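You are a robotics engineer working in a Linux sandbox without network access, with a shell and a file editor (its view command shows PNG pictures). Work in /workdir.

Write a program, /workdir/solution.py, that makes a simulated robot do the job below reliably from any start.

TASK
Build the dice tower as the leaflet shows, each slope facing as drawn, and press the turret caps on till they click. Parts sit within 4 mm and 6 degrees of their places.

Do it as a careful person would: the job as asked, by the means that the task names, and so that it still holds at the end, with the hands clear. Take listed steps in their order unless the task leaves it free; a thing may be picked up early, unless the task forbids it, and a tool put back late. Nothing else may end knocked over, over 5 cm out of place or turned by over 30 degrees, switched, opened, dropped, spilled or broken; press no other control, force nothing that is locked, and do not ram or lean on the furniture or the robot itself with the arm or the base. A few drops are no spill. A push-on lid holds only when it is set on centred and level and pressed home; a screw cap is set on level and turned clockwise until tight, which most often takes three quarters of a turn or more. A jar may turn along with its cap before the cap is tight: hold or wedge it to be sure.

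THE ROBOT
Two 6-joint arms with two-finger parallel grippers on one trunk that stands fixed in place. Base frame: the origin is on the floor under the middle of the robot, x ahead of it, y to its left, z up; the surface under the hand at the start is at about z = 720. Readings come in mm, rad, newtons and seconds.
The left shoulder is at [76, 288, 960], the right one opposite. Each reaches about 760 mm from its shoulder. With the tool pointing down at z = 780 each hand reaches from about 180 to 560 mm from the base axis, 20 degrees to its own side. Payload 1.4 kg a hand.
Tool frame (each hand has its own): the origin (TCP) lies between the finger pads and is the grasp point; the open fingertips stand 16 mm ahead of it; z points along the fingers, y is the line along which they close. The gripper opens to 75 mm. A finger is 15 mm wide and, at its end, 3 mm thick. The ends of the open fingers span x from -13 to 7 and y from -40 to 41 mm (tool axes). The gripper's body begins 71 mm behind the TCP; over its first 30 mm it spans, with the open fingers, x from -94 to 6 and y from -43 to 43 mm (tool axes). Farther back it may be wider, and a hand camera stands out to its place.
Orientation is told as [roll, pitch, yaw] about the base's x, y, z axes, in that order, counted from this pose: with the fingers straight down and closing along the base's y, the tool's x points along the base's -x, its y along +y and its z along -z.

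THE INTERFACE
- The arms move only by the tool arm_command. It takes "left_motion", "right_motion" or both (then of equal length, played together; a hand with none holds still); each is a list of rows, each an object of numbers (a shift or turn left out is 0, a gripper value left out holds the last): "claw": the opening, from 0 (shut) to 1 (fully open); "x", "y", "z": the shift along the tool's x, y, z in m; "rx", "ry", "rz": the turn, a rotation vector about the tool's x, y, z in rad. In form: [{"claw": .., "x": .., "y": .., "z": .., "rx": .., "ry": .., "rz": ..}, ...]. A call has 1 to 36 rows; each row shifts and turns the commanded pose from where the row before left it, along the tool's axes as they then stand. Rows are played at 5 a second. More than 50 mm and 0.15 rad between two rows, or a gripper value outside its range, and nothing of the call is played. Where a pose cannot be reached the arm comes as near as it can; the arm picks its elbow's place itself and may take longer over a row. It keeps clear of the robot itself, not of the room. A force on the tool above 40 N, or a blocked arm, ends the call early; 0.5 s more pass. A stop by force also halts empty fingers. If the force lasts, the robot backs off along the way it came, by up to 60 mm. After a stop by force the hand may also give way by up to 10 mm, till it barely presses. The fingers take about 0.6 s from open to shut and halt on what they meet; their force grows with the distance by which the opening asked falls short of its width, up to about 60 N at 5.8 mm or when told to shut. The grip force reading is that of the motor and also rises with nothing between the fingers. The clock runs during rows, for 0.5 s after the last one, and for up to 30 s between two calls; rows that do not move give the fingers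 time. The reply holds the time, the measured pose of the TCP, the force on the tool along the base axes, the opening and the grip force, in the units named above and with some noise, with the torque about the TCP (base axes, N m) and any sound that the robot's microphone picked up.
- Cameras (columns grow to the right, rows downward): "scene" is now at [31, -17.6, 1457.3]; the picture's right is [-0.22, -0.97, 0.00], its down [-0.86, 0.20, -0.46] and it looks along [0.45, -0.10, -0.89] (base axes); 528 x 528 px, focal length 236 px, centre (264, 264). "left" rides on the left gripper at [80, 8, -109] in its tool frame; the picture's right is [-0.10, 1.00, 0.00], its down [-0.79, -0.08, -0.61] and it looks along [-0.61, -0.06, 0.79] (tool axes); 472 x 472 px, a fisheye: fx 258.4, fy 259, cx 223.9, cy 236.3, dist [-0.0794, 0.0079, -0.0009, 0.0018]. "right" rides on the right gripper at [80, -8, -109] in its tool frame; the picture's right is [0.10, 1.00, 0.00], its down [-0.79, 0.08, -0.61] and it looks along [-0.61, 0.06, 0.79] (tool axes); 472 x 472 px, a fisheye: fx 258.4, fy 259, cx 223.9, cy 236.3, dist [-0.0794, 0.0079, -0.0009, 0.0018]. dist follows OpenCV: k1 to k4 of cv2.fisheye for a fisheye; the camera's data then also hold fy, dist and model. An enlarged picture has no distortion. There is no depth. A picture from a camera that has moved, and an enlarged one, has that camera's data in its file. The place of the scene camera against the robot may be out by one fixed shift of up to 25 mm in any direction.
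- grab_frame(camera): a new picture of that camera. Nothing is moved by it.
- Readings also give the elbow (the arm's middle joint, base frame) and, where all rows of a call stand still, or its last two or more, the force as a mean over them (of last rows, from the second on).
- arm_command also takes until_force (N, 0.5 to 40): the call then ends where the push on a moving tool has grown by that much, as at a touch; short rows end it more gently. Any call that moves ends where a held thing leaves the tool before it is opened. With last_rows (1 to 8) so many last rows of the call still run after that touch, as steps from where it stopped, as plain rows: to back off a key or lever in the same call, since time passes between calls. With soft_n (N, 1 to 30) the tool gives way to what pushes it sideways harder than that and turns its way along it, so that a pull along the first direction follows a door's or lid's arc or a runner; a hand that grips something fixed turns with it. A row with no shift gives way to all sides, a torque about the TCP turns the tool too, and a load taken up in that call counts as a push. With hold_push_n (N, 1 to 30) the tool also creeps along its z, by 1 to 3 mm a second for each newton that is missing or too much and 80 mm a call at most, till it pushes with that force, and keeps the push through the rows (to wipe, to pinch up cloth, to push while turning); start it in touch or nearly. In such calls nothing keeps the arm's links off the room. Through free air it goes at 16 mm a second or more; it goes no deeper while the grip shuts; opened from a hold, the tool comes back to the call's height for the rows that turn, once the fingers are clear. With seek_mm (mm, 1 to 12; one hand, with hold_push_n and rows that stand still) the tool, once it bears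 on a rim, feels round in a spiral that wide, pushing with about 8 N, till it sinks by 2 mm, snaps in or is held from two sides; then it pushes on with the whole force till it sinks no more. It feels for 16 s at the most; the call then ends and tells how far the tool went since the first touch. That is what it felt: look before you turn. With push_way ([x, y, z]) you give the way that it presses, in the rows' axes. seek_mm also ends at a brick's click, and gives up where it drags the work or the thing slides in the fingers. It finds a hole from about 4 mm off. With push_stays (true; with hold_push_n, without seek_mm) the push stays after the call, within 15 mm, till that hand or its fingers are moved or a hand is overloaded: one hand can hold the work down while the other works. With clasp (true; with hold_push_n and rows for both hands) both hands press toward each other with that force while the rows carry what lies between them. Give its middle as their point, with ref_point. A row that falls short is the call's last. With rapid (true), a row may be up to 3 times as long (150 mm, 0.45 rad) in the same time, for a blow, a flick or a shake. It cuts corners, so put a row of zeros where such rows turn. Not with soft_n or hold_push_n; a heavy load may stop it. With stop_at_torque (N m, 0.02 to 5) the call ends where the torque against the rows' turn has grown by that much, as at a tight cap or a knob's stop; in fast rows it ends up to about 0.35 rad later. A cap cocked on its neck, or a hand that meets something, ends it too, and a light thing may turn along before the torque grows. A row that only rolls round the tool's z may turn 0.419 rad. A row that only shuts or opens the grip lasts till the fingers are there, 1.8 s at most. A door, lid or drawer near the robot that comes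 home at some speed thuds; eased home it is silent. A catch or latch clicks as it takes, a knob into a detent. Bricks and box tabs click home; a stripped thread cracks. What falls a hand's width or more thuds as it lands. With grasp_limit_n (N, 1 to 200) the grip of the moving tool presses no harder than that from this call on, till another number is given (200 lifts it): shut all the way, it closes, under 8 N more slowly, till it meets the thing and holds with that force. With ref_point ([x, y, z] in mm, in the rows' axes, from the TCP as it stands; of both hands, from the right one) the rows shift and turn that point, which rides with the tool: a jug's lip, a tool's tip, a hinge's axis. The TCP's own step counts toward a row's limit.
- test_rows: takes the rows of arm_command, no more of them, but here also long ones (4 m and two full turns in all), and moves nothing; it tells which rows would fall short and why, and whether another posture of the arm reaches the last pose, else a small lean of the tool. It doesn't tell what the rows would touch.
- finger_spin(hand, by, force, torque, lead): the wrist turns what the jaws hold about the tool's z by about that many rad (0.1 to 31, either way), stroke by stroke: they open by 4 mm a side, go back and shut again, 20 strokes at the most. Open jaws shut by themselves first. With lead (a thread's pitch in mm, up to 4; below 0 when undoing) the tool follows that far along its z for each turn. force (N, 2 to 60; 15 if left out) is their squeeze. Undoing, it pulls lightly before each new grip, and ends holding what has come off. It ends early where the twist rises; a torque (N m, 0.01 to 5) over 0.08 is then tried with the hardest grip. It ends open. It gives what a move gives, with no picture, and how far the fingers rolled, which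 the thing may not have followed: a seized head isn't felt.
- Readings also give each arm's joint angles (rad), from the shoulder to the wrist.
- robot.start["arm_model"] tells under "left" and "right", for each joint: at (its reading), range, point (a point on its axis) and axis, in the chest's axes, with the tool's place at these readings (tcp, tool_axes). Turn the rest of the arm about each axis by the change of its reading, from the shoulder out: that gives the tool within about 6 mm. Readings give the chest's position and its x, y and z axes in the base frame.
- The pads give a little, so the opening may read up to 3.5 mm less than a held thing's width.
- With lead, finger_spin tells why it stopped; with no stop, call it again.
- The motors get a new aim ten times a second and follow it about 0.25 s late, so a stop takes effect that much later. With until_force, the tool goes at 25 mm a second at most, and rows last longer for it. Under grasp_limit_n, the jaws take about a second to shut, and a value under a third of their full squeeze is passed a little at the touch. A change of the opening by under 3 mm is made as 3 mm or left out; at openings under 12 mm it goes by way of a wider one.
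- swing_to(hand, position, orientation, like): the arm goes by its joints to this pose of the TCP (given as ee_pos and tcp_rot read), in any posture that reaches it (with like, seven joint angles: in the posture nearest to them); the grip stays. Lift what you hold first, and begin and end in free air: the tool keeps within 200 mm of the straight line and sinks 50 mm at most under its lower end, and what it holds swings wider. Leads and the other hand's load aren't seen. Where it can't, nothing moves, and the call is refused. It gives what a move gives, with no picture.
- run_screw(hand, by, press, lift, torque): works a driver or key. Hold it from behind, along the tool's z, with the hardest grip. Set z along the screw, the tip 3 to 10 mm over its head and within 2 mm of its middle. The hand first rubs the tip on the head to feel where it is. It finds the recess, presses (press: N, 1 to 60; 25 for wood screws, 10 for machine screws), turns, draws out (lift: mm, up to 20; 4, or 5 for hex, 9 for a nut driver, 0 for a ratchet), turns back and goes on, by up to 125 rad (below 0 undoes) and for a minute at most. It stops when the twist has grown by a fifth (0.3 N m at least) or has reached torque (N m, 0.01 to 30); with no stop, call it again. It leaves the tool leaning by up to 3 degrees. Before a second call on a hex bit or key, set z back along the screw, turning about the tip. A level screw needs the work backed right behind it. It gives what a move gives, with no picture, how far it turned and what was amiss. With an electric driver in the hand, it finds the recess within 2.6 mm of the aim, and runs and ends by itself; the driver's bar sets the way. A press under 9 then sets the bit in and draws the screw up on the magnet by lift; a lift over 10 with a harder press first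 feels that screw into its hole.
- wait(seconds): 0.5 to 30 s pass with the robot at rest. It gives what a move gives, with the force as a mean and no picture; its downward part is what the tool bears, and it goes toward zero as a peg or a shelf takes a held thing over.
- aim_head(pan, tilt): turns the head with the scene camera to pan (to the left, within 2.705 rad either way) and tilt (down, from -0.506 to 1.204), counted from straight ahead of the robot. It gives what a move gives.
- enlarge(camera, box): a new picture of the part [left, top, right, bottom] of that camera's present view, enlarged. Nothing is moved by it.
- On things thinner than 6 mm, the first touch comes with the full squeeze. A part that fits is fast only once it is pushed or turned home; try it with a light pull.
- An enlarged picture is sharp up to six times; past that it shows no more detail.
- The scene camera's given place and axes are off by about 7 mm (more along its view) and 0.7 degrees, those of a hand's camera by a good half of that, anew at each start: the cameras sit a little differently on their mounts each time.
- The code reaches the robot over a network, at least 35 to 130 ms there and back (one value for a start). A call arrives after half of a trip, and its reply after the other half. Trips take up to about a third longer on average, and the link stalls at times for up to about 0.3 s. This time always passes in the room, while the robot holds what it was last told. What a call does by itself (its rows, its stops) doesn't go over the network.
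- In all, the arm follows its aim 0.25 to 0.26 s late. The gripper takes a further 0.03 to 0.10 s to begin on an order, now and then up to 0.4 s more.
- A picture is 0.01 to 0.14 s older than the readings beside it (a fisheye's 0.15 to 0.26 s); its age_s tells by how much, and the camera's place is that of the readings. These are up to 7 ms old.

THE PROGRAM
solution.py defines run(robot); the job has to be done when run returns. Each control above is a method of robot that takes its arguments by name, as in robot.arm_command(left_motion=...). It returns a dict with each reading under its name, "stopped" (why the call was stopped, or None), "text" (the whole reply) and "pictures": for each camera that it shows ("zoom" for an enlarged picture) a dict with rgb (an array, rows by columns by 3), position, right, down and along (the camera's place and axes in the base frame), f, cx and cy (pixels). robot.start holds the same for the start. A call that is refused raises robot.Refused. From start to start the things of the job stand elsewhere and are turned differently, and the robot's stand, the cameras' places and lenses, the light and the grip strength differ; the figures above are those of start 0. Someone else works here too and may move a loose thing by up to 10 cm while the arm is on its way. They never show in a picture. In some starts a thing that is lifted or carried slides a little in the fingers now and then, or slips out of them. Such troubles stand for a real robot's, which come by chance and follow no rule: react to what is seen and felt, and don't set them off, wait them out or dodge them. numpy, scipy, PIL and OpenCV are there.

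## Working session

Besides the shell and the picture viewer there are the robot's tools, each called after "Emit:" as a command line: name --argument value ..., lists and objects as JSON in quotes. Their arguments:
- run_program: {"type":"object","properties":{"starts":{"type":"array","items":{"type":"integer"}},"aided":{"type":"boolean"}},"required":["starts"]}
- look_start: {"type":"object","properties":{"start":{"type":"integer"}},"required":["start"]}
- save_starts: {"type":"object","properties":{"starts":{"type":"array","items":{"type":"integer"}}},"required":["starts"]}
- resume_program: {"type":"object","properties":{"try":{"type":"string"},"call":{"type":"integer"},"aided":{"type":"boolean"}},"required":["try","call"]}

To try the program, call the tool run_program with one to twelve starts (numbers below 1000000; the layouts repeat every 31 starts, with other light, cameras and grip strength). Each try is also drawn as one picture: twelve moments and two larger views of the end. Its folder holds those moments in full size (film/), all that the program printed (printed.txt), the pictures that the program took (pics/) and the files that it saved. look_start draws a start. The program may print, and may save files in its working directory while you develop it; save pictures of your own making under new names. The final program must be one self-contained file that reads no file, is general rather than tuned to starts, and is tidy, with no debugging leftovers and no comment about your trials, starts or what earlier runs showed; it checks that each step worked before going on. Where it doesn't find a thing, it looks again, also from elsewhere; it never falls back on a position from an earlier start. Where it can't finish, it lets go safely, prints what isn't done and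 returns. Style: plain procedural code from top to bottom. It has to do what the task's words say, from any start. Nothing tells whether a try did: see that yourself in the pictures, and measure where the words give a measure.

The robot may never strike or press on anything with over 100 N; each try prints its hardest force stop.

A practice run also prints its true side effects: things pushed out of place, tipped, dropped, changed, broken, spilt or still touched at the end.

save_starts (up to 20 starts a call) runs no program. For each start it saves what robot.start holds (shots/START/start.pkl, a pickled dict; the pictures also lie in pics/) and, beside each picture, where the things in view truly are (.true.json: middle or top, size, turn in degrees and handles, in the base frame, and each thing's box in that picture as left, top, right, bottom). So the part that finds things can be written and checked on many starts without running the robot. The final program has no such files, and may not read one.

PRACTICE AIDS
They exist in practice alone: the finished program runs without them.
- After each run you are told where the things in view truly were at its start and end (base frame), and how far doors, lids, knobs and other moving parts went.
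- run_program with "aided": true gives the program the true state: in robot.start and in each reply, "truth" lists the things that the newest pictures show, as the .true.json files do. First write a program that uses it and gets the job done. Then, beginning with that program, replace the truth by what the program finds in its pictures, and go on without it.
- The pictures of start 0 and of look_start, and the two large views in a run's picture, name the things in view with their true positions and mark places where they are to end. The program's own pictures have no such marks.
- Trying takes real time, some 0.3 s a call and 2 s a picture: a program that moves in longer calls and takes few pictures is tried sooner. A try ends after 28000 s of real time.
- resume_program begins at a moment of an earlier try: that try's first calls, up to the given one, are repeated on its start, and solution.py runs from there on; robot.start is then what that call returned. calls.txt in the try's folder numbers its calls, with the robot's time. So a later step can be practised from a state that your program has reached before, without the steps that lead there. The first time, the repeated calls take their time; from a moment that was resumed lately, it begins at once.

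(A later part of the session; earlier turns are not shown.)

Emit:
run_program --starts '[93,94,96,97,98,99,100,101,105,107,109,111]'

```text
start 93: the program ran to its end; ended at 2123 s after 1156 calls; force stops 0; side effects: none; picture: runs/050_start93/film.png
truly, at the start (base frame, mm): dice tower base middle [489.0, -139.0, 792.0], turned -96.0 degrees; dice ramp middle [275.0, 116.0, 750.0], turned -111.0 degrees; dice chute middle [539.0, 379.0, 742.0], turned 117.0 degrees; dice chute middle [289.0, -110.0, 742.0], turned 1.0 degrees; corner post middle [296.0, -352.0, 813.0], turned -85.0 degrees; corner post middle [300.0, -407.0, 813.0], turned -85.0 degrees; corner post middle [304.0, -462.0, 813.0], turned -85.0 degrees; corner post middle [309.0, -517.0, 813.0], turned -85.0 degrees; wall panel middle [475.0, -338.0, 794.0], turned 5.0 degrees; wall panel middle [484.0, -448.0, 794.0], turned 5.0 degrees; gate panel middle [488.0, -502.0, 794.0], turned 5.0 degrees; window panel middle [479.0, -393.0, 794.0], turned 5.0 degrees; tower crown middle [561.0, 169.0, 739.0], turned 80.0 degrees; end fence middle [364.0, -387.0, 745.0], turned -85.0 degrees; turret cap middle [375.0, -83.0, 731.0], turned 178.0 degrees; turret cap middle [426.0, 151.0, 739.0], turned 17.0 degrees
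truly, at the end (base frame, mm): dice tower base middle [452.0, -145.0, 792.0], turned -14.0 degrees; dice ramp middle [391.0, -130.0, 765.0], turned -15.0 degrees; dice chute middle [391.0, -131.0, 853.0], turned -13.0 degrees; dice chute middle [391.0, -130.0, 809.0], turned 165.0 degrees; corner post middle [446.0, -97.0, 813.0], turned 76.0 degrees; corner post middle [358.0, -75.0, 813.0], turned -14.0 degrees; corner post middle [424.0, -185.0, 813.0], turned -104.0 degrees; corner post middle [337.0, -163.0, 813.0], turned 76.0 degrees; wall panel middle [403.0, -86.0, 809.0], turned -14.0 degrees; wall panel middle [347.0, -119.0, 809.0], turned 76.0 degrees; gate panel middle [434.0, -142.0, 809.0], turned 76.0 degrees; window panel middle [381.0, -173.0, 809.0], turned -14.0 degrees; tower crown middle [391.0, -130.0, 891.0], turned 75.0 degrees; end fence middle [561.0, -172.0, 745.0], turned 76.0 degrees; turret cap middle [337.0, -163.0, 904.0], turned 96.0 degrees; turret cap middle [446.0, -97.0, 904.0], turned 156.0 degrees
The tower is built.

start 94: the program ran to its end; ended at 2601 s after 1145 calls; force stops 0; side effects: none; picture: runs/050_start94/film.png
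truly, at the start (base frame, mm): dice tower base middle [590.0, -96.0, 792.0], turned -87.0 degrees; dice ramp middle [419.0, -78.0, 742.0], turned 4.0 degrees; dice chute middle [576.0, 413.0, 742.0], turned 43.0 degrees; dice chute middle [344.0, -202.0, 742.0], turned 55.0 degrees; corner post middle [366.0, -332.0, 813.0], turned -100.0 degrees; corner post middle [356.0, -386.0, 813.0], turned -100.0 degrees; corner post middle [346.0, -441.0, 813.0], turned -100.0 degrees; corner post middle [337.0, -495.0, 813.0], turned -100.0 degrees; wall panel middle [543.0, -364.0, 794.0], turned -10.0 degrees; wall panel middle [524.0, -472.0, 794.0], turned -10.0 degrees; gate panel middle [514.0, -526.0, 794.0], turned -10.0 degrees; window panel middle [533.0, -418.0, 794.0], turned -10.0 degrees; tower crown middle [585.0, 124.0, 741.0], turned -104.0 degrees; end fence middle [423.0, -383.0, 745.0], turned -100.0 degrees; turret cap middle [313.0, 14.0, 731.0], turned -174.0 degrees; turret cap middle [420.0, 189.0, 739.0], turned 144.0 degrees
truly, at the end (base frame, mm): dice tower base middle [433.0, -64.0, 792.0], turned -13.0 degrees; dice ramp middle [373.0, -50.0, 765.0], turned -13.0 degrees; dice chute middle [373.0, -51.0, 853.0], turned -12.0 degrees; dice chute middle [373.0, -50.0, 809.0], turned 166.0 degrees; corner post middle [427.0, -17.0, 813.0], turned -13.0 degrees; corner post middle [339.0, 3.0, 813.0], turned -13.0 degrees; corner post middle [407.0, -104.0, 813.0], turned -103.0 degrees; corner post middle [319.0, -85.0, 813.0], turned 78.0 degrees; wall panel middle [384.0, -7.0, 809.0], turned -13.0 degrees; wall panel middle [329.0, -41.0, 809.0], turned 77.0 degrees; gate panel middle [320.0, -628.0, 722.0], turned 88.0 degrees;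 window panel middle [363.0, -94.0, 809.0], turned -13.0 degrees; tower crown middle [585.0, 124.0, 741.0], turned -104.0 degrees; end fence middle [419.0, -381.0, 745.0], turned -101.0 degrees; turret cap middle [473.0, -237.0, 728.0], turned 97.0 degrees; turret cap middle [418.0, 187.0, 739.0], turned -126.0 degrees
Trying again: the right arm did not get there (stopped in row 7 (right hand): the held thing left the tool; the commanded pose is now the measured one).
Trying again: the gate is not where it seemed to be.
Trying again: a gate is missing.
Trying again: the gate is not where it was.
Trying again: a gate is missing.
Trying again: a gate is missing.
Trying again: the gate is not where it seemed to be.
Trying again: a gate is missing.
Stopped: the fingers have missed the gate.
Not built in: gate, crown, cap, cap, cap, cap, fence.

start 96: the program ran to its end; ended at 2020 s after 1048 calls; force stops 0; side effects: none; picture: runs/050_start96/film.png
truly, at the start (base frame, mm): dice tower base middle [431.0, -51.0, 792.0], turned 171.0 degrees; dice ramp middle [489.0, 98.0, 742.0], turned 140.0 degrees; dice chute middle [418.0, 221.0, 750.0], turned 60.0 degrees; dice chute middle [250.0, 351.0, 750.0], turned -113.0 degrees; corner post middle [249.0, -255.0, 813.0], turned -96.0 degrees; corner post middle [243.0, -310.0, 813.0], turned -96.0 degrees; corner post middle [238.0, -364.0, 813.0], turned -96.0 degrees; corner post middle [233.0, -419.0, 813.0], turned -96.0 degrees; wall panel middle [428.0, -272.0, 794.0], turned -6.0 degrees; wall panel middle [417.0, -382.0, 794.0], turned -6.0 degrees; gate panel middle [412.0, -437.0, 794.0], turned -6.0 degrees; window panel middle [423.0, -327.0, 794.0], turned -6.0 degrees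; tower crown middle [511.0, 455.0, 738.0], turned 30.0 degrees; end fence middle [310.0, -301.0, 745.0], turned -96.0 degrees; turret cap middle [360.0, 73.0, 731.0], turned 127.0 degrees; turret cap middle [375.0, 337.0, 743.0], turned -90.0 degrees
truly, at the end (base frame, mm): dice tower base middle [416.0, -72.0, 792.0], turned -12.0 degrees; dice ramp middle [355.0, -60.0, 765.0], turned -12.0 degrees; dice chute middle [355.0, -59.0, 809.0], turned 169.0 degrees; dice chute middle [355.0, -60.0, 853.0], turned -13.0 degrees; corner post middle [408.0, -25.0, 813.0], turned -101.0 degrees; corner post middle [320.0, -7.0, 813.0], turned -101.0 degrees; corner post middle [390.0, -113.0, 813.0], turned -102.0 degrees; corner post middle [302.0, -95.0, 813.0], turned 79.0 degrees; wall panel middle [365.0, -16.0, 809.0], turned -11.0 degrees; wall panel middle [312.0, -50.0, 809.0], turned 78.0 degrees; gate panel middle [400.0, -69.0, 809.0], turned 78.0 degrees; window panel middle [346.0, -104.0, 809.0], turned -12.0 degrees; tower crown middle [355.0, -60.0, 891.0], turned -12.0 degrees; end fence middle [526.0, -95.0, 745.0], turned -102.0 degrees; turret cap middle [320.0, -7.0, 904.0], turned 131.0 degrees; turret cap middle [408.0, -25.0, 904.0], turned 151.0 degrees
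The tower is built.

start 97: the program ran to its end; ended at 2018 s after 1096 calls; force stops 0; side effects: none; picture: runs/050_start97/film.png
truly, at the start (base frame, mm): dice tower base middle [434.0, -51.0, 792.0], turned -158.0 degrees; dice ramp middle [248.0, 14.0, 742.0], turned 90.0 degrees; dice chute middle [236.0, 390.0, 750.0], turned 147.0 degrees; dice chute middle [536.0, 117.0, 742.0], turned -56.0 degrees; corner post middle [254.0, -259.0, 813.0], turned -94.0 degrees; corner post middle [251.0, -314.0, 813.0], turned -93.0 degrees; corner post middle [248.0, -369.0, 813.0], turned -93.0 degrees; corner post middle [245.0, -424.0, 813.0], turned -93.0 degrees; wall panel middle [434.0, -270.0, 794.0], turned -3.0 degrees; wall panel middle [427.0, -379.0, 794.0], turned -3.0 degrees; gate panel middle [424.0, -434.0, 794.0], turned -3.0 degrees; window panel middle [431.0, -325.0, 794.0], turned -3.0 degrees; tower crown middle [288.0, 184.0, 741.0], turned -83.0 degrees; end fence middle [317.0, -303.0, 745.0], turned -93.0 degrees; turret cap middle [434.0, 109.0, 731.0], turned 99.0 degrees; turret cap middle [364.0, 324.0, 743.0], turned -93.0 degrees
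truly, at the end (base frame, mm): dice tower base middle [436.0, -115.0, 792.0], turned -15.0 degrees; dice ramp middle [376.0, -99.0, 765.0], turned -15.0 degrees; dice chute middle [376.0, -99.0, 853.0], turned -14.0 degrees; dice chute middle [376.0, -99.0, 809.0], turned 166.0 degrees; corner post middle [431.0, -67.0, 813.0], turned -105.0 degrees; corner post middle [344.0, -44.0, 813.0], turned -15.0 degrees; corner post middle [408.0, -154.0, 813.0], turned -105.0 degrees; corner post middle [321.0, -131.0, 813.0], turned 75.0 degrees; wall panel middle [388.0, -56.0, 809.0], turned -15.0 degrees; wall panel middle [333.0, -87.0, 809.0], turned 75.0 degrees; gate panel middle [420.0, -110.0, 809.0], turned 75.0 degrees; window panel middle [364.0, -142.0, 809.0], turned -15.0 degrees; tower crown middle [376.0, -99.0, 891.0], turned -105.0 degrees; end fence middle [545.0, -143.0, 745.0], turned -105.0 degrees; turret cap middle [432.0, -67.0, 904.0], turned -176.0 degrees; turret cap middle [344.0, -44.0, 904.0], turned -85.0 degrees
The tower is built.

start 98: the program ran to its end; ended at 2005 s after 1080 calls; force stops 0; side effects: none; picture: runs/050_start98/film.png
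truly, at the start (base frame, mm): dice tower base middle [589.0, -4.0, 792.0], turned 72.0 degrees; dice ramp middle [362.0, 478.0, 742.0], turned -176.0 degrees; dice chute middle [360.0, 305.0, 750.0], turned 169.0 degrees; dice chute middle [392.0, 69.0, 742.0], turned -22.0 degrees; corner post middle [343.0, -240.0, 813.0], turned -91.0 degrees; corner post middle [342.0, -295.0, 813.0], turned -91.0 degrees; corner post middle [341.0, -350.0, 813.0], turned -91.0 degrees; corner post middle [339.0, -405.0, 813.0], turned -91.0 degrees; wall panel middle [523.0, -244.0, 794.0], turned -1.0 degrees; wall panel middle [521.0, -354.0, 794.0], turned -1.0 degrees; gate panel middle [519.0, -409.0, 794.0], turned -1.0 degrees; window panel middle [522.0, -299.0, 794.0], turned -1.0 degrees; tower crown middle [553.0, 291.0, 741.0], turned 82.0 degrees; end fence middle [407.0, -281.0, 745.0], turned -91.0 degrees; turret cap middle [742.0, 326.0, 731.0], turned 0.0 degrees; turret cap middle [430.0, 350.0, 739.0], turned -30.0 degrees
truly, at the end (base frame, mm): dice tower base middle [424.0, -80.0, 792.0], turned -13.0 degrees; dice ramp middle [364.0, -66.0, 765.0], turned -13.0 degrees; dice chute middle [364.0, -67.0, 853.0], turned -13.0 degrees; dice chute middle [364.0, -66.0, 809.0], turned 167.0 degrees; corner post middle [417.0, -33.0, 813.0], turned -13.0 degrees; corner post middle [329.0, -13.0, 813.0], turned -13.0 degrees; corner post middle [398.0, -121.0, 813.0], turned 168.0 degrees; corner post middle [310.0, -101.0, 813.0], turned 78.0 degrees; wall panel middle [374.0, -23.0, 809.0], turned -13.0 degrees; wall panel middle [320.0, -56.0, 809.0], turned 77.0 degrees; gate panel middle [407.0, -77.0, 809.0], turned 77.0 degrees; window panel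 middle [354.0, -111.0, 809.0], turned -14.0 degrees; tower crown middle [364.0, -67.0, 891.0], turned -13.0 degrees; end fence middle [534.0, -105.0, 745.0], turned -103.0 degrees; turret cap middle [310.0, -101.0, 904.0], turned 85.0 degrees; turret cap middle [398.0, -121.0, 904.0], turned -104.0 degrees
The tower is built.

start 99: the program ran to its end; ended at 1858 s after 1019 calls; force stops 0; side effects: none; picture: runs/050_start99/film.png
truly, at the start (base frame, mm): dice tower base middle [492.0, -99.0, 792.0], turned -91.0 degrees; dice ramp middle [436.0, 371.0, 750.0], turned 132.0 degrees; dice chute middle [435.0, 173.0, 750.0], turned 96.0 degrees; dice chute middle [354.0, -160.0, 742.0], turned 0.0 degrees; corner post middle [312.0, -303.0, 813.0], turned -93.0 degrees; corner post middle [309.0, -358.0, 813.0], turned -93.0 degrees; corner post middle [307.0, -412.0, 813.0], turned -93.0 degrees; corner post middle [304.0, -467.0, 813.0], turned -93.0 degrees; wall panel middle [492.0, -312.0, 794.0], turned -3.0 degrees; wall panel middle [486.0, -422.0, 794.0], turned -3.0 degrees; gate panel middle [483.0, -477.0, 794.0], turned -3.0 degrees; window panel middle [489.0, -367.0, 794.0], turned -3.0 degrees; tower crown middle [562.0, 186.0, 741.0], turned -160.0 degrees; end fence middle [375.0, -346.0, 745.0], turned -93.0 degrees; turret cap middle [341.0, 406.0, 731.0], turned 101.0 degrees; turret cap middle [411.0, 245.0, 739.0], turned 79.0 degrees
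truly, at the end (base frame, mm): dice tower base middle [397.0, -21.0, 792.0], turned -12.0 degrees; dice ramp middle [336.0, -8.0, 765.0], turned -12.0 degrees; dice chute middle [336.0, -8.0, 853.0], turned -13.0 degrees; dice chute middle [336.0, -8.0, 809.0], turned 168.0 degrees; corner post middle [390.0, 27.0, 813.0], turned -13.0 degrees; corner post middle [301.0, 47.0, 813.0], turned -12.0 degrees; corner post middle [371.0, -61.0, 813.0], turned -102.0 degrees; corner post middle [282.0, -41.0, 813.0], turned 167.0 degrees; wall panel middle [346.0, 37.0, 809.0], turned -13.0 degrees; wall panel middle [293.0, 3.0, 809.0], turned 78.0 degrees; gate panel middle [380.0, -17.0, 809.0], turned 77.0 degrees; window panel middle [327.0, -52.0, 809.0], turned -13.0 degrees; tower crown middle [336.0, -7.0, 891.0], turned 168.0 degrees; end fence middle [506.0, -45.0, 745.0], turned 78.0 degrees; turret cap middle [371.0, -61.0, 904.0], turned -109.0 degrees; turret cap middle [390.0, 27.0, 904.0], turned 48.0 degrees
The tower is built.

start 100: the program ran to its end; ended at 2342 s after 1245 calls; force stops 0; side effects: none; picture: runs/050_start100/film.png
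truly, at the start (base frame, mm): dice tower base middle [492.0, -100.0, 792.0], turned -102.0 degrees; dice ramp middle [656.0, 363.0, 742.0], turned -65.0 degrees; dice chute middle [304.0, -37.0, 742.0], turned -129.0 degrees; dice chute middle [282.0, 100.0, 750.0], turned -115.0 degrees; corner post middle [307.0, -339.0, 813.0], turned -94.0 degrees; corner post middle [303.0, -394.0, 813.0], turned -94.0 degrees; corner post middle [300.0, -449.0, 813.0], turned -94.0 degrees; corner post middle [296.0, -503.0, 813.0], turned -94.0 degrees; wall panel middle [486.0, -350.0, 794.0], turned -4.0 degrees; wall panel middle [479.0, -460.0, 794.0], turned -4.0 degrees; gate panel middle [476.0, -515.0, 794.0], turned -4.0 degrees; window panel middle [483.0, -405.0, 794.0], turned -4.0 degrees; tower crown middle [547.0, 133.0, 741.0], turned 105.0 degrees; end fence middle [369.0, -383.0, 745.0], turned -94.0 degrees; turret cap middle [369.0, 335.0, 732.0], turned 13.0 degrees; turret cap middle [425.0, 237.0, 743.0], turned -90.0 degrees
truly, at the end (base frame, mm): dice tower base middle [419.0, -75.0, 792.0], turned -12.0 degrees; dice ramp middle [358.0, -63.0, 765.0], turned -12.0 degrees; dice chute middle [358.0, -63.0, 853.0], turned -12.0 degrees; dice chute middle [358.0, -63.0, 809.0], turned 168.0 degrees; corner post middle [411.0, -28.0, 813.0], turned -11.0 degrees; corner post middle [323.0, -9.0, 813.0], turned -11.0 degrees; corner post middle [393.0, -116.0, 813.0], turned -102.0 degrees; corner post middle [305.0, -97.0, 813.0], turned 78.0 degrees; wall panel middle [367.0, -19.0, 809.0], turned -12.0 degrees; wall panel middle [314.0, -53.0, 809.0], turned 78.0 degrees; gate panel middle [403.0, -71.0, 809.0], turned 78.0 degrees; window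 panel middle [348.0, -106.0, 809.0], turned -13.0 degrees; tower crown middle [359.0, -63.0, 891.0], turned 78.0 degrees; end fence middle [528.0, -98.0, 745.0], turned 78.0 degrees; turret cap middle [305.0, -97.0, 904.0], turned 24.0 degrees; turret cap middle [393.0, -116.0, 904.0], turned -21.0 degrees
Trying again: the cap is not where it was.
Trying again: the left arm did not get there (stopped in row 10 (left hand): the held thing left the tool; the commanded pose is now the measured one).
Trying again: the left arm did not get there (stopped in row 9 (left hand): the held thing left the tool; the commanded pose is now the measured one).
Trying again: the right arm did not get there (stopped in row 7 (right hand): the held thing left the tool; the commanded pose is now the measured one).
The tower is built.

start 101: the program ran to its end; ended at 2124 s after 1136 calls; force stops 0; side effects: none; picture: runs/050_start101/film.png
truly, at the start (base frame, mm): dice tower base middle [566.0, -146.0, 792.0], turned -89.0 degrees; dice ramp middle [375.0, -163.0, 742.0], turned -20.0 degrees; dice chute middle [444.0, 433.0, 742.0], turned -159.0 degrees; dice chute middle [349.0, 145.0, 750.0], turned -75.0 degrees; corner post middle [351.0, -342.0, 813.0], turned -91.0 degrees; corner post middle [351.0, -397.0, 813.0], turned -91.0 degrees; corner post middle [350.0, -452.0, 813.0], turned -91.0 degrees; corner post middle [349.0, -507.0, 813.0], turned -91.0 degrees; wall panel middle [531.0, -344.0, 794.0], turned -1.0 degrees; wall panel middle [530.0, -454.0, 794.0], turned -1.0 degrees; gate panel middle [529.0, -509.0, 794.0], turned -1.0 degrees; window panel middle [531.0, -399.0, 794.0], turned -1.0 degrees; tower crown middle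 [636.0, 64.0, 738.0], turned -179.0 degrees; end fence middle [416.0, -383.0, 745.0], turned -91.0 degrees; turret cap middle [337.0, -7.0, 731.0], turned -164.0 degrees; turret cap middle [505.0, 188.0, 739.0], turned 13.0 degrees
truly, at the end (base frame, mm): dice tower base middle [437.0, -166.0, 792.0], turned -13.0 degrees; dice ramp middle [377.0, -152.0, 765.0], turned -13.0 degrees; dice chute middle [377.0, -153.0, 853.0], turned -13.0 degrees; dice chute middle [377.0, -152.0, 809.0], turned 167.0 degrees; corner post middle [342.0, -99.0, 813.0], turned -12.0 degrees; corner post middle [410.0, -206.0, 813.0], turned -12.0 degrees; corner post middle [322.0, -187.0, 813.0], turned -13.0 degrees; wall panel middle [387.0, -109.0, 809.0], turned -13.0 degrees; wall panel middle [333.0, -142.0, 809.0], turned 78.0 degrees; gate panel middle [421.0, -162.0, 809.0], turned 77.0 degrees; window panel middle [367.0, -196.0, 809.0], turned -12.0 degrees; tower crown middle [376.0, -152.0, 891.0], turned 167.0 degrees; end fence middle [547.0, -190.0, 745.0], turned 77.0 degrees; turret cap middle [430.0, -118.0, 904.0], turned -13.0 degrees; turret cap middle [342.0, -99.0, 904.0], turned -155.0 degrees; turret cap middle [410.0, -206.0, 904.0], turned 143.0 degrees
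Trying again: the left arm did not get there (stopped in row 6 (left hand): the held thing left the tool; the commanded pose is now the measured one).
The tower is built.

start 105: the program ran to its end; ended at 1948 s after 1091 calls; force stops 0; side effects: none; picture: runs/050_start105/film.png
truly, at the start (base frame, mm): dice tower base middle [482.0, 21.0, 792.0], turned -86.0 degrees; dice ramp middle [504.0, 401.0, 749.0], turned 112.0 degrees; dice chute middle [294.0, 312.0, 750.0], turned -108.0 degrees; dice chute middle [254.0, 93.0, 742.0], turned 26.0 degrees; corner post middle [253.0, -251.0, 813.0], turned -93.0 degrees; corner post middle [250.0, -306.0, 813.0], turned -93.0 degrees; corner post middle [247.0, -361.0, 813.0], turned -95.0 degrees; corner post middle [244.0, -416.0, 813.0], turned -93.0 degrees; wall panel middle [433.0, -261.0, 794.0], turned -3.0 degrees; wall panel middle [427.0, -371.0, 794.0], turned -3.0 degrees; gate panel middle [424.0, -426.0, 794.0], turned -3.0 degrees; window panel middle [430.0, -316.0, 794.0], turned -3.0 degrees; tower crown middle [292.0, -50.0, 733.0], turned -59.0 degrees; end fence middle [316.0, -295.0, 745.0], turned -93.0 degrees; turret cap middle [274.0, 497.0, 731.0], turned 162.0 degrees; turret cap middle [383.0, 302.0, 739.0], turned 77.0 degrees
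truly, at the end (base frame, mm): dice tower base middle [425.0, -88.0, 792.0], turned -14.0 degrees; dice ramp middle [365.0, -73.0, 765.0], turned -12.0 degrees; dice chute middle [365.0, -74.0, 853.0], turned -14.0 degrees; dice chute middle [365.0, -74.0, 809.0], turned 166.0 degrees; corner post middle [419.0, -40.0, 813.0], turned -105.0 degrees; corner post middle [332.0, -19.0, 813.0], turned -14.0 degrees; corner post middle [398.0, -128.0, 813.0], turned -104.0 degrees; corner post middle [311.0, -106.0, 813.0], turned 76.0 degrees; wall panel middle [376.0, -30.0, 809.0], turned -14.0 degrees; wall panel middle [321.0, -62.0, 809.0], turned 76.0 degrees; gate panel middle [409.0, -84.0, 809.0], turned 77.0 degrees; window panel middle [355.0, -117.0, 809.0], turned -14.0 degrees; tower crown middle [365.0, -74.0, 891.0], turned -104.0 degrees; end fence middle [534.0, -115.0, 745.0], turned -104.0 degrees; turret cap middle [332.0, -19.0, 904.0], turned 130.0 degrees; turret cap middle [419.0, -40.0, 904.0], turned 153.0 degrees
The tower is built.

start 107: the program ran to its end; ended at 2169 s after 1177 calls; force stops 0; side effects: none; picture: runs/050_start107/film.png
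truly, at the start (base frame, mm): dice tower base middle [556.0, -45.0, 792.0], turned 42.0 degrees; dice ramp middle [348.0, -78.0, 742.0], turned 44.0 degrees; dice chute middle [630.0, 309.0, 747.0], turned -104.0 degrees; dice chute middle [338.0, 158.0, 750.0], turned 3.0 degrees; corner post middle [379.0, -274.0, 813.0], turned -102.0 degrees; corner post middle [367.0, -327.0, 813.0], turned -102.0 degrees; corner post middle [355.0, -381.0, 813.0], turned -102.0 degrees; corner post middle [343.0, -435.0, 813.0], turned -102.0 degrees; wall panel middle [555.0, -313.0, 794.0], turned -12.0 degrees; wall panel middle [531.0, -420.0, 794.0], turned -12.0 degrees; gate panel middle [519.0, -474.0, 794.0], turned -12.0 degrees; window panel middle [543.0, -366.0, 794.0], turned -12.0 degrees; tower crown middle [522.0, 198.0, 741.0], turned -90.0 degrees; end fence middle [434.0, -327.0, 745.0], turned -102.0 degrees; turret cap middle [296.0, 255.0, 731.0], turned 137.0 degrees; turret cap middle [461.0, 301.0, 739.0], turned 107.0 degrees
truly, at the end (base frame, mm): dice tower base middle [455.0, -97.0, 792.0], turned -12.0 degrees; dice ramp middle [394.0, -85.0, 765.0], turned -12.0 degrees; dice chute middle [394.0, -85.0, 853.0], turned -13.0 degrees; dice chute middle [394.0, -85.0, 809.0], turned 168.0 degrees; corner post middle [448.0, -50.0, 813.0], turned -13.0 degrees; corner post middle [360.0, -31.0, 813.0], turned -12.0 degrees; corner post middle [428.0, -138.0, 813.0], turned 168.0 degrees; corner post middle [340.0, -119.0, 813.0], turned 78.0 degrees; wall panel middle [404.0, -41.0, 809.0], turned -12.0 degrees; wall panel middle [351.0, -74.0, 809.0], turned 78.0 degrees; gate panel middle [438.0, -94.0, 809.0], turned 78.0 degrees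; window panel middle [385.0, -129.0, 809.0], turned -12.0 degrees; tower crown middle [394.0, -85.0, 891.0], turned -103.0 degrees; end fence middle [564.0, -122.0, 745.0], turned -102.0 degrees; turret cap middle [360.0, -31.0, 904.0], turned -108.0 degrees; turret cap middle [428.0, -138.0, 904.0], turned -149.0 degrees
The tower is built.

start 109: the program ran to its end; ended at 2272 s after 1164 calls; force stops 0; side effects: none; picture: runs/050_start109/film.png
truly, at the start (base frame, mm): dice tower base middle [469.0, -145.0, 792.0], turned -135.0 degrees; dice ramp middle [276.0, -30.0, 742.0], turned -180.0 degrees; dice chute middle [714.0, 267.0, 742.0], turned -7.0 degrees; dice chute middle [439.0, 37.0, 742.0], turned -84.0 degrees; corner post middle [300.0, -341.0, 813.0], turned -89.0 degrees; corner post middle [301.0, -396.0, 813.0], turned -89.0 degrees; corner post middle [302.0, -451.0, 813.0], turned -89.0 degrees; corner post middle [303.0, -506.0, 813.0], turned -89.0 degrees; wall panel middle [480.0, -338.0, 794.0], turned 1.0 degrees; wall panel middle [482.0, -448.0, 794.0], turned 1.0 degrees; gate panel middle [483.0, -503.0, 794.0], turned 1.0 degrees; window panel middle [481.0, -393.0, 794.0], turned 1.0 degrees; tower crown middle [561.0, 138.0, 739.0], turned 7.0 degrees; end fence middle [366.0, -380.0, 745.0], turned -89.0 degrees; turret cap middle [481.0, 238.0, 739.0], turned -76.0 degrees; turret cap middle [398.0, 216.0, 739.0], turned -91.0 degrees
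truly, at the end (base frame, mm): dice tower base middle [447.0, -178.0, 792.0], turned -12.0 degrees; dice ramp middle [386.0, -165.0, 765.0], turned -12.0 degrees; dice chute middle [387.0, -166.0, 853.0], turned -11.0 degrees; dice chute middle [386.0, -166.0, 809.0], turned 168.0 degrees; corner post middle [440.0, -131.0, 813.0], turned -12.0 degrees; corner post middle [351.0, -112.0, 813.0], turned -12.0 degrees; corner post middle [421.0, -219.0, 813.0], turned -102.0 degrees; corner post middle [333.0, -201.0, 813.0], turned -102.0 degrees; wall panel middle [396.0, -122.0, 809.0], turned -12.0 degrees; wall panel middle [342.0, -157.0, 809.0], turned 78.0 degrees; gate panel middle [431.0, -176.0, 809.0], turned 78.0 degrees; window panel middle [376.0, -210.0, 809.0], turned -12.0 degrees; tower crown middle [386.0, -166.0, 891.0], turned -12.0 degrees; end fence middle [557.0, -201.0, 745.0], turned -102.0 degrees; turret cap middle [421.0, -219.0, 904.0], turned -18.0 degrees; turret cap middle [351.0, -112.0, 904.0], turned -174.0 degrees
Trying again: the left hand's camera does not find the base.
Trying again: no free way for the left arm.
The tower is built.

start 111: the program ran to its end; ended at 1971 s after 1089 calls; force stops 0; side effects: none; picture: runs/050_start111/film.png
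truly, at the start (base frame, mm): dice tower base middle [498.0, -143.0, 792.0], turned 144.0 degrees; dice ramp middle [571.0, 413.0, 742.0], turned -167.0 degrees; dice chute middle [351.0, 193.0, 750.0], turned 116.0 degrees; dice chute middle [317.0, 45.0, 747.0], turned 137.0 degrees; corner post middle [324.0, -338.0, 813.0], turned -98.0 degrees; corner post middle [316.0, -393.0, 813.0], turned -98.0 degrees; corner post middle [308.0, -447.0, 813.0], turned -98.0 degrees; corner post middle [301.0, -501.0, 813.0], turned -98.0 degrees; wall panel middle [502.0, -364.0, 794.0], turned -8.0 degrees; wall panel middle [487.0, -473.0, 794.0], turned -8.0 degrees; gate panel middle [479.0, -527.0, 794.0], turned -8.0 degrees; window panel middle [494.0, -418.0, 794.0], turned -8.0 degrees; tower crown middle [534.0, 114.0, 741.0], turned 175.0 degrees; end fence middle [383.0, -387.0, 745.0], turned -98.0 degrees; turret cap middle [228.0, 39.0, 731.0], turned -165.0 degrees; turret cap middle [448.0, 256.0, 739.0], turned 125.0 degrees
truly, at the end (base frame, mm): dice tower base middle [421.0, -128.0, 792.0], turned -13.0 degrees; dice ramp middle [360.0, -114.0, 765.0], turned -13.0 degrees; dice chute middle [360.0, -115.0, 853.0], turned -11.0 degrees; dice chute middle [360.0, -115.0, 809.0], turned 167.0 degrees; corner post middle [414.0, -80.0, 813.0], turned -13.0 degrees; corner post middle [326.0, -60.0, 813.0], turned -13.0 degrees; corner post middle [395.0, -169.0, 813.0], turned -103.0 degrees; corner post middle [306.0, -149.0, 813.0], turned 77.0 degrees; wall panel middle [371.0, -71.0, 809.0], turned -13.0 degrees; wall panel middle [317.0, -104.0, 809.0], turned 77.0 degrees; gate panel middle [405.0, -125.0, 809.0], turned 77.0 degrees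; window panel middle [351.0, -158.0, 809.0], turned -13.0 degrees; tower crown middle [360.0, -114.0, 891.0], turned 77.0 degrees; end fence middle [530.0, -154.0, 745.0], turned 77.0 degrees; turret cap middle [414.0, -80.0, 904.0], turned -141.0 degrees; turret cap middle [395.0, -169.0, 904.0], turned 55.0 degrees
The tower is built.
```

```bash
cd /workdir && cmp solution.py /tmp/solution_050.py && echo same; wc -l solution.py src/*.py; ls runs | tail -15; cat runs/050_start94/printed.txt; ls runs/050_start94; ls runs/050_start94/pics | wc -l
```

```text
same
  2533 solution.py
   102 src/0_head.py
   227 src/1_parts.py
   212 src/2_vision.py
   325 src/3_find.py
   234 src/4_arm.py
   151 src/5_room.py
   122 src/6_look.py
   254 src/7_plan.py
   223 src/8_track.py
   158 src/9a_take.py
   137 src/9b_flat.py
   205 src/9c_build.py
   183 src/9d_job.py
  5066 total
049_start6
049_start7
049_start9
050_start100
050_start101
050_start105
050_start107
050_start109
050_start111
050_start93
050_start94
050_start96
050_start97
050_start98
050_start99
Trying again: the right arm did not get there (stopped in row 7 (right hand): the held thing left the tool; the commanded pose is now the measured one).
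Trying again: the gate is not where it seemed to be.
Trying again: a gate is missing.
Trying again: the gate is not where it was.
Trying again: a gate is missing.
Trying again: a gate is missing.
Trying again: the gate is not where it seemed to be.
Trying again: a gate is missing.
Stopped: the fingers have missed the gate.
Not built in: gate, crown, cap, cap, cap, cap, fence.
calls.txt
film
film.png
pics
printed.txt
solution.py
876
```

```bash
cd /workdir && cat src/9d_job.py && cat src/8_track.py
```

```text
# ---------------------------------------------------------------- the job

def hop(parts, goals):
    """Moves the first of the parts that can be taken one hop toward one of the goals; tells whether it is there."""
    for part in parts:
        holder = holder_of(part)
        if not holder and not part.sure:
            look_closely(part)
            raise Replan
        if not holder and not part.racked:
            set_pose(part, settled(part.kind, part.pose, 5))
        plan = plan_for(part, goals)
        if plan:
            break
        if holder:
            part.failures.append((world.arms.index(holder), part.home @ inverse(holder.grip)))
            put_back(holder)
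            raise Replan
    else:
        for part in parts:
            part.sure = part.racked or part.kind == "base"
            if slide_free(part):
                raise Replan
        raise Trouble(f"no way to take the {parts[0].kind}")
    try:
        park(other(plan.arm))
        if not holder:
            take(plan.arm, part, plan.width, plan.tools[0])
        if plan.place and plan.place.step:
            build_in(plan.arm, plan.place, plan.tools[1])
        elif plan.place:
            set_down(plan.arm, plan.place, plan.tools[1:])
    except Trouble:
        part.failures.append((world.arms.index(plan.arm), plan.tools[0]))
        part.sure = part.racked or part.kind == "base"
        raise
    return plan.place in goals


def back_off(arm):
    """After trouble: strikes off a part that has fallen, opens the fingers unless they hold one, and rises clear."""
    if arm.held and arm.gap < EMPTY:
        part, arm.held, seat = arm.held, None, the_base().pose @ open_steps()[0].seat
        if part.kind == "base":
            set_pose(part, shift(*part.pose[:2, 3], TABLE) @ turn(Z, heading(part.pose)))
        elif length((part.pose - seat)[:2, 3]) < 6:
            part.pose, part.sure = seat, False
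        else:
            world.things.remove(part)
    if arm.held:
        find_in_fingers(arm)
    elif EMPTY < arm.gap < OPEN - 10:
        set_fingers(arm, openings(arm.gap)[0])
    for _ in range(8):
        higher = lifted(hand_pose(arm), 25)
        room = clearance(arm, joints_now(arm)[None], arm.gap, obstacles(arm), arm.held)[0]
        if room > 18 or leeway(arm, joints_for(arm, higher)) < 0:
            break
        glide(arm, higher, free=False)


def building_site():
    """The best place for the base where both arms reach every seat, and the parts that are in its way."""
    sites = np.array([shift(x, y) @ turn(Z, yaw) for x, y, yaw in product(
        (340, 360, 380, 400, 420), range(-170, 20, 20), (-0.35, -0.22, -0.08))])
    found = []
    for pose in set_on_table("base", sites):
        there = [new_thing("base", pose)]
        in_the_way = [part for part in loose_parts()
                      if distances(moved(part.pose, KINDS[part.kind].model.corners), there, 99).min() < 45]
        work = sum(10 if part.racked else 1 for part in in_the_way) + 0.7 * (not near("base", the_base().pose, pose, 20, 7))
        farthest = min(length((pose @ STEPS[-1].seat - arm.root)[:2, 3]) for arm in world.arms)
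        awkward = length((pose[:2, 3] - (375, -75)) / 70) + abs(heading(pose) + 0.25) * 3 + max(farthest - 520, 0) / 40
        found.append((work + awkward, pose, in_the_way))
    if not found:
        raise Trouble("there is no level place to build on")
    return min(found, key=lambda item: item[0])[1:]


def ready_base():
    """Tells whether the base stands free on the building site; if not, makes one hop toward that."""
    base, held = the_base(), next((arm.held for arm in world.arms if arm.held), None)
    world.site, in_the_way = building_site()
    if near("base", base.pose, world.site, 20, 7) and (held.kind == STEPS[0].kind if held else not in_the_way):
        return True
    part = held or (in_the_way + [base])[0]
    if part is base:
        hop([base], [place_at(world.site, KINDS["base"].rise)])
    else:
        places = free_places(part, 300)
        for place in places:
            place.cost += max(min(length(place.pose[:2, 3] - arm.root[:2, 3]) for arm in world.arms) - 380, 0) / 20
        hop([part], sorted(places, key=lambda place: place.cost)[:40])
    return False


def do_step():
    """One hop toward having the first open step done; tells whether it is."""
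    if not built_in() and not ready_base():
        return False
    step = open_steps()[0]
    seat, parts = seat_place(step, the_base().pose), [part for part in all_of(step.kind) if not part.step]
    for part in parts:
        if not part.sure and not holder_of(part) and near(step.kind, seat.pose, part.pose, 12, 10):
            for arm in world.arms:
                join_watch(arm, part)
            if check_seat(world.arms[0], part, step):
                return True
    for arm in world.arms:
        if arm.held and arm.held.kind != step.kind:
            put_back(arm)
    if not parts:
        hunt(step.kind)
        return False
    parts.sort(key=lambda part: (len(part.failures) // 2, length(middle_of(part) - seat.pose[:3, 3])))
    begun = [part for part in parts if holder_of(part)] + [part for part in parts if near(step.kind, seat.pose, part.pose, 40, 30)]
    return hop(begun[:1] or parts, [seat])


def persist():
    """Works at the next step till it is done, and takes stock anew after each trouble."""
    troubles, upset = 0, False
    for _ in range(36):
        try:
            if upset:
                for arm in world.arms:
                    back_off(arm)
                survey()
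                upset = False
            if do_step():
                return
        except Replan:
            continue
        except (Trouble, ValueError) as trouble:
            troubles, upset = troubles + 1, True
            if troubles > 8:
                raise Trouble(trouble)
            print(f"Trying again: {trouble}.")
    raise Trouble("no progress")


def withdraw(arm):
    """Sets down what the hand still holds, and takes it clear of the tower."""
    try:
        if open_steps():
            back_off(arm)
        if arm.held:
            put_back(arm)
        park(arm)
    except (Trouble, ValueError) as trouble:
        print(f"The {arm.name} hand is not clear: {trouble}.")


def set_up(robot):
    world.robot, world.lenses, world.dice = robot, robot.start["pictures"], np.random.default_rng(0)
    world.arms = [new_arm("left", 1), new_arm("right", -1)]
    world.things = [new_thing(kind, shift(0, 0, TABLE)) for kind in ("mast", "trunk")]
    world.mirages, world.boards, world.clicks = [], [], 0
    world.grasps = {kind: grasps_of(kind) for kind in HOLDS}
    note(robot.start)
    for arm in world.arms:
        arm.mount = inverse(hand_pose(arm)) @ camera_pose(world.lenses[arm.name])
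    for arm in world.arms:
        aim_afresh(arm)


def run(robot):
    set_up(robot)
    try:
        get_bearings()
        for _ in range(2 * len(STEPS)):
            if open_steps():
                persist()
    except Trouble as trouble:
        print(f"Stopped: {trouble}.")
    for arm in world.arms:
        withdraw(arm)
    if open_steps():
        print(f"Not built in: {', '.join(step.kind for step in open_steps())}.")
    else:
        print("The tower is built.")


# ---------------------------------------------------------------- keeping track of the parts

def the_base():
    return all_of("base")[0]


def built_in():
    return [thing for thing in world.things if thing.step]


def open_steps():
    return [step for step in STEPS if all(part.step is not step for part in built_in())]


def loose_parts():
    return [thing for thing in world.things
            if thing.kind in HOLDS and thing.kind != "base" and not thing.step and not holder_of(thing)]


def set_pose(part, pose):
    part.pose = pose
    if part.kind == "base":
        for thing in built_in():
            thing.pose = pose @ thing.seat


def middle_of(part):
    return moved(part.pose, KINDS[part.kind].model.middle)


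def marks_on(part):
    edges = KINDS[part.kind].model.edges
    return moved(part.pose, edges[::len(edges) // 40 + 1])


def things_besides(*parts):
    things = world.things + [thing for arm in world.arms for thing in arm_things(arm)]
    return [thing for thing in things if thing not in parts]


def screens_besides(*parts):
    return as_screens(things_besides(*parts))


def find_again(view, part, mm, degrees, good=0.55, trust=0.035):
    """Looks for a part near where it was, also as lying level, then a little farther off; tells whether it is there."""
    screens, level = screens_besides(part), None if part.racked else levelled(part.kind, part.pose)
    for scale in (1, 3):
        starts = [(part.pose, scale * degrees, 0)] + [(level, (0.6, 0.6, scale * degrees), 0.06)] * (level is not None)
        fits = [(*identify([view], part.kind, pose, np.multiply(scale, mm), doubt, screens, 0.25, 1 if part.racked else trust),
                 bonus) for pose, doubt, bonus in starts]
        pose, quality, _ = max(fits, key=lambda item: item[1] + item[2])
        if quality > good:
            set_pose(part, pose)
            return True
    return False


def find_anew(view, part, rests):
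    """Looks all over a picture for a loose part that rests in one of these ways; tells whether it is there."""
    if part.racked or part.kind == "base":
        return False
    found = find_parts(view, part.kind, 1, rests, things_besides(part), 0.62)
    part.pose = found[0].pose if found else part.pose
    return bool(found)


def look_at_part(arm, part, mm, degrees, trust=1.0):
    view = hand_view(arm, moved(part.pose, KINDS[part.kind].model.corners), 6 + 3 * np.max(mm))
    return (find_again(view, part, mm, degrees, 0.62, trust) or find_anew(view, part, KINDS[part.kind].rests)
            or find_again(view, part, mm, degrees, 0.55, trust))


def watch(arm, part, marks, first_eye, postures=()):
    """Brings a hand to where its camera sees the marks on a part best, and from another side than a first eye does.

    postures: those that the other arm will take, of which the first is in the picture. Tells if there is such a place.
    """
    point, working, found = marks.mean(0), [arm_things(other(arm), joints) for joints in postures], []
    screens = [thing for thing in sum(working[:1], world.things) if thing is not part and thing.kind not in UNSEEN]
    for farthest, room in ((380, 50), (420, 42), (520, 32)):
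        options, eyes = viewpoints(arm, point, 190, farthest, sum(working, obstacles(arm)), room, 2.1)
        shares = share_in_sight(eyes, marks, screens)
        worth = (shares + 0.5 * length(np.cross(unit(eyes - point), unit(first_eye - point)))
                 - length(eyes - point) / 900 - span(options, joints_now(arm)) / 6000 + room / 200)
        found += zip(worth, options)
        if len(options) and shares[worth.argmax()] > 0.6:
            break
    if found:
        travel(arm, max(found, key=lambda item: item[0])[1])
    return bool(found)


def look_closely(part):
    """Checks with a hand's camera a part whose pose is in doubt: it may lie nearer to the head or farther from it."""
    point, eye, shape = middle_of(part), world.head[:3, 3], KINDS[part.kind].model
    for arm in sorted(world.arms, key=lambda arm: length(point - arm.root[:3, 3])):
        park(other(arm))
        if watch(arm, part, marks_on(part), eye):
            view, screens = hand_view(arm, point, 0.6 * shape.radius + 55), screens_besides(part)
            poses = [shift(*unit(eye - point) * nearer) @ part.pose for nearer in (0, 14, -14, 28, -28)]
            fits = [identify([view], part.kind, pose, 4, 5, screens, 0.3, 0.035) for pose in poses]
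            for rests, enough in ((KINDS[part.kind].rests, 0.9), (any_rests(part.kind), 0.72)):
                if max(quality for _, quality in fits) < enough and find_anew(view, part, rests):
                    fits.append(identify([view], part.kind, part.pose, 2, 2, screens, 0.3, 0.035))
            fits = [(pose, quality) for pose, quality in fits if quality > 0.55
                    and length(moved(pose, shape.middle) - point) < 90 and possible(part.kind, pose, things_besides(part))]
            if fits:
                part.pose = max(fits, key=lambda item: item[1] + 0.06 * (levelled(part.kind, item[0]) is not None))[0]
                part.sure = True
                return
    world.things.remove(part)
    world.mirages.append(part)
    raise Trouble(f"the {part.kind} is not where it seemed to be")


def search_for(view, kind, rests, good):
    """Looks for the parts of a kind that are not accounted for, resting in one of the given ways."""
    missing = sum(step.kind == kind for step in STEPS) - len(all_of(kind))
    for part in find_parts(view, kind, missing, rests, world.things, good) if missing > 0 else []:
        part.pose, part.sure = settled(kind, part.pose), False
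        world.things.append(part)
        find_again(view, part, (3, 3, 0.5), 2)


def search_table(view, good):
    """Looks for all parts that are not accounted for: first as resting level, then as lying anyhow."""
    kinds = ("crown", "chute", "ramp", "cap", "post")
    for kind in kinds:
        upright, *others = KINDS[kind].rests
        for rests in ([upright, *others],) if kind == "cap" else ([upright], others):
            search_for(view, kind, rests, good)
    for kind in (*kinds, "fence", "gate", "wall", "window"):
        search_for(view, kind, any_rests(kind), 0.68)


def hunt(kind):
    """Looks for a lost part that may lean or lie on something: with the head, then with the hands' cameras."""
    rests, known = any_rests(kind), len(all_of(kind))
    for arm in world.arms:
        park(arm)
    search_for(overview(), kind, rests, 0.5)
    for (x, y), arm in product(((480, 80), (330, 330), (560, 330), (260, 30)), world.arms):
        if len(all_of(kind)) > known:
            return
        park(other(arm))
        point = np.array([x, y * arm.side, TABLE])
        postures, eyes = viewpoints(arm, point, 300, 420, obstacles(arm), 50)
        if len(postures):
            travel(arm, postures[(unit(eyes - point)[:, 2] + world.dice.uniform(0, 0.3, len(eyes))).argmax()])
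            search_for(hand_view(arm, point, 230), kind, rests, 0.5)
    if len(all_of(kind)) == known:
        world.mirages = []
        raise Trouble(f"a {kind} is missing")


def find_tower(view):
    """Looks over the whole table for the base with all that has been built on it."""
    base, parts = the_base(), built_in()
    pieces = [solid(moved(part.seat, piece.points), piece.paint) for part in parts for piece in KINDS[part.kind].model.solids]
    KINDS["tower"] = kind_of(model(base_pieces() + pieces, 4.0), "brown")
    found = find_parts(view, "tower", 1, [UPRIGHT], all_of("rack") + all_of("leaflet"), unsure=4)
    if not found:
        raise Trouble("the base is not to be seen")
    set_pose(base, found[0].pose)


def survey():
    """With the arms out of the way, checks where everything is and looks for what has gone astray."""
    for arm in world.arms:
        park(arm)
    view = overview()
    if not holder_of(the_base()) and not find_again(view, the_base(), (3, 3, 1), 1):
        find_tower(view)
    for part in loose_parts():
        before, screens = part.pose, [thing for thing in world.things if thing is not part and thing.kind not in UNSEEN]
        if find_again(view, part, (3, 3, 1.5), 2.5, 0.5):
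            if near(part.kind, before, part.pose, 7, 6):
                part.pose = before
            else:
                part.sure = part.racked = False
        elif (part.failures or not part.racked) and share_in_sight(world.head[None, :3, 3], marks_on(part), screens)[0] > 0.6:
            world.things.remove(part)
    search_table(view, 0.72)


def first_survey(tilt):
    """Finds the base and the rack, calibrates the arms and the cameras on them, and finds the loose parts."""
    for arm in world.arms:
        park(arm)
    world.things = all_of("mast") + all_of("trunk")
    world.robot.aim_head(pan=0.0, tilt=tilt)
    note(world.robot.wait(seconds=0.5))
    world.head = camera_pose(world.robot.grab_frame(camera="scene")["pictures"]["scene"])
    view = overview()
    map_table(view)
    found = [part for kind in ("base", "full_rack") for part in find_parts(view, kind, 1, [UPRIGHT], world.things, unsure=12)]
    if len(found) < 2:
        raise Trouble("the base and the rack are not to be seen")
    base, rack = found
    base_as_seen, clutter = base.pose, new_thing("clutter", shift(0, 0, TABLE))
    world.things += [base, rack, clutter]
    calibrate_arms(base)
    view = overview()
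    calibrate_head(view, base, rack, base_as_seen)
    world.things.remove(clutter)
    rack.kind = "rack"
    map_table(view)
    take_stock(view, rack)
    search_table(view, 0.55)
    for part in loose_parts():
        part.sure = levelled(part.kind, part.pose) is not None


def get_bearings():
    for tilt in (1.0, 0.92, 1.08, 1.0):
        try:
            return first_survey(tilt)
        except (Trouble, ValueError) as trouble:
            print(f"Trying again: {trouble}.")
    raise Trouble("the parts are not to be seen")
```

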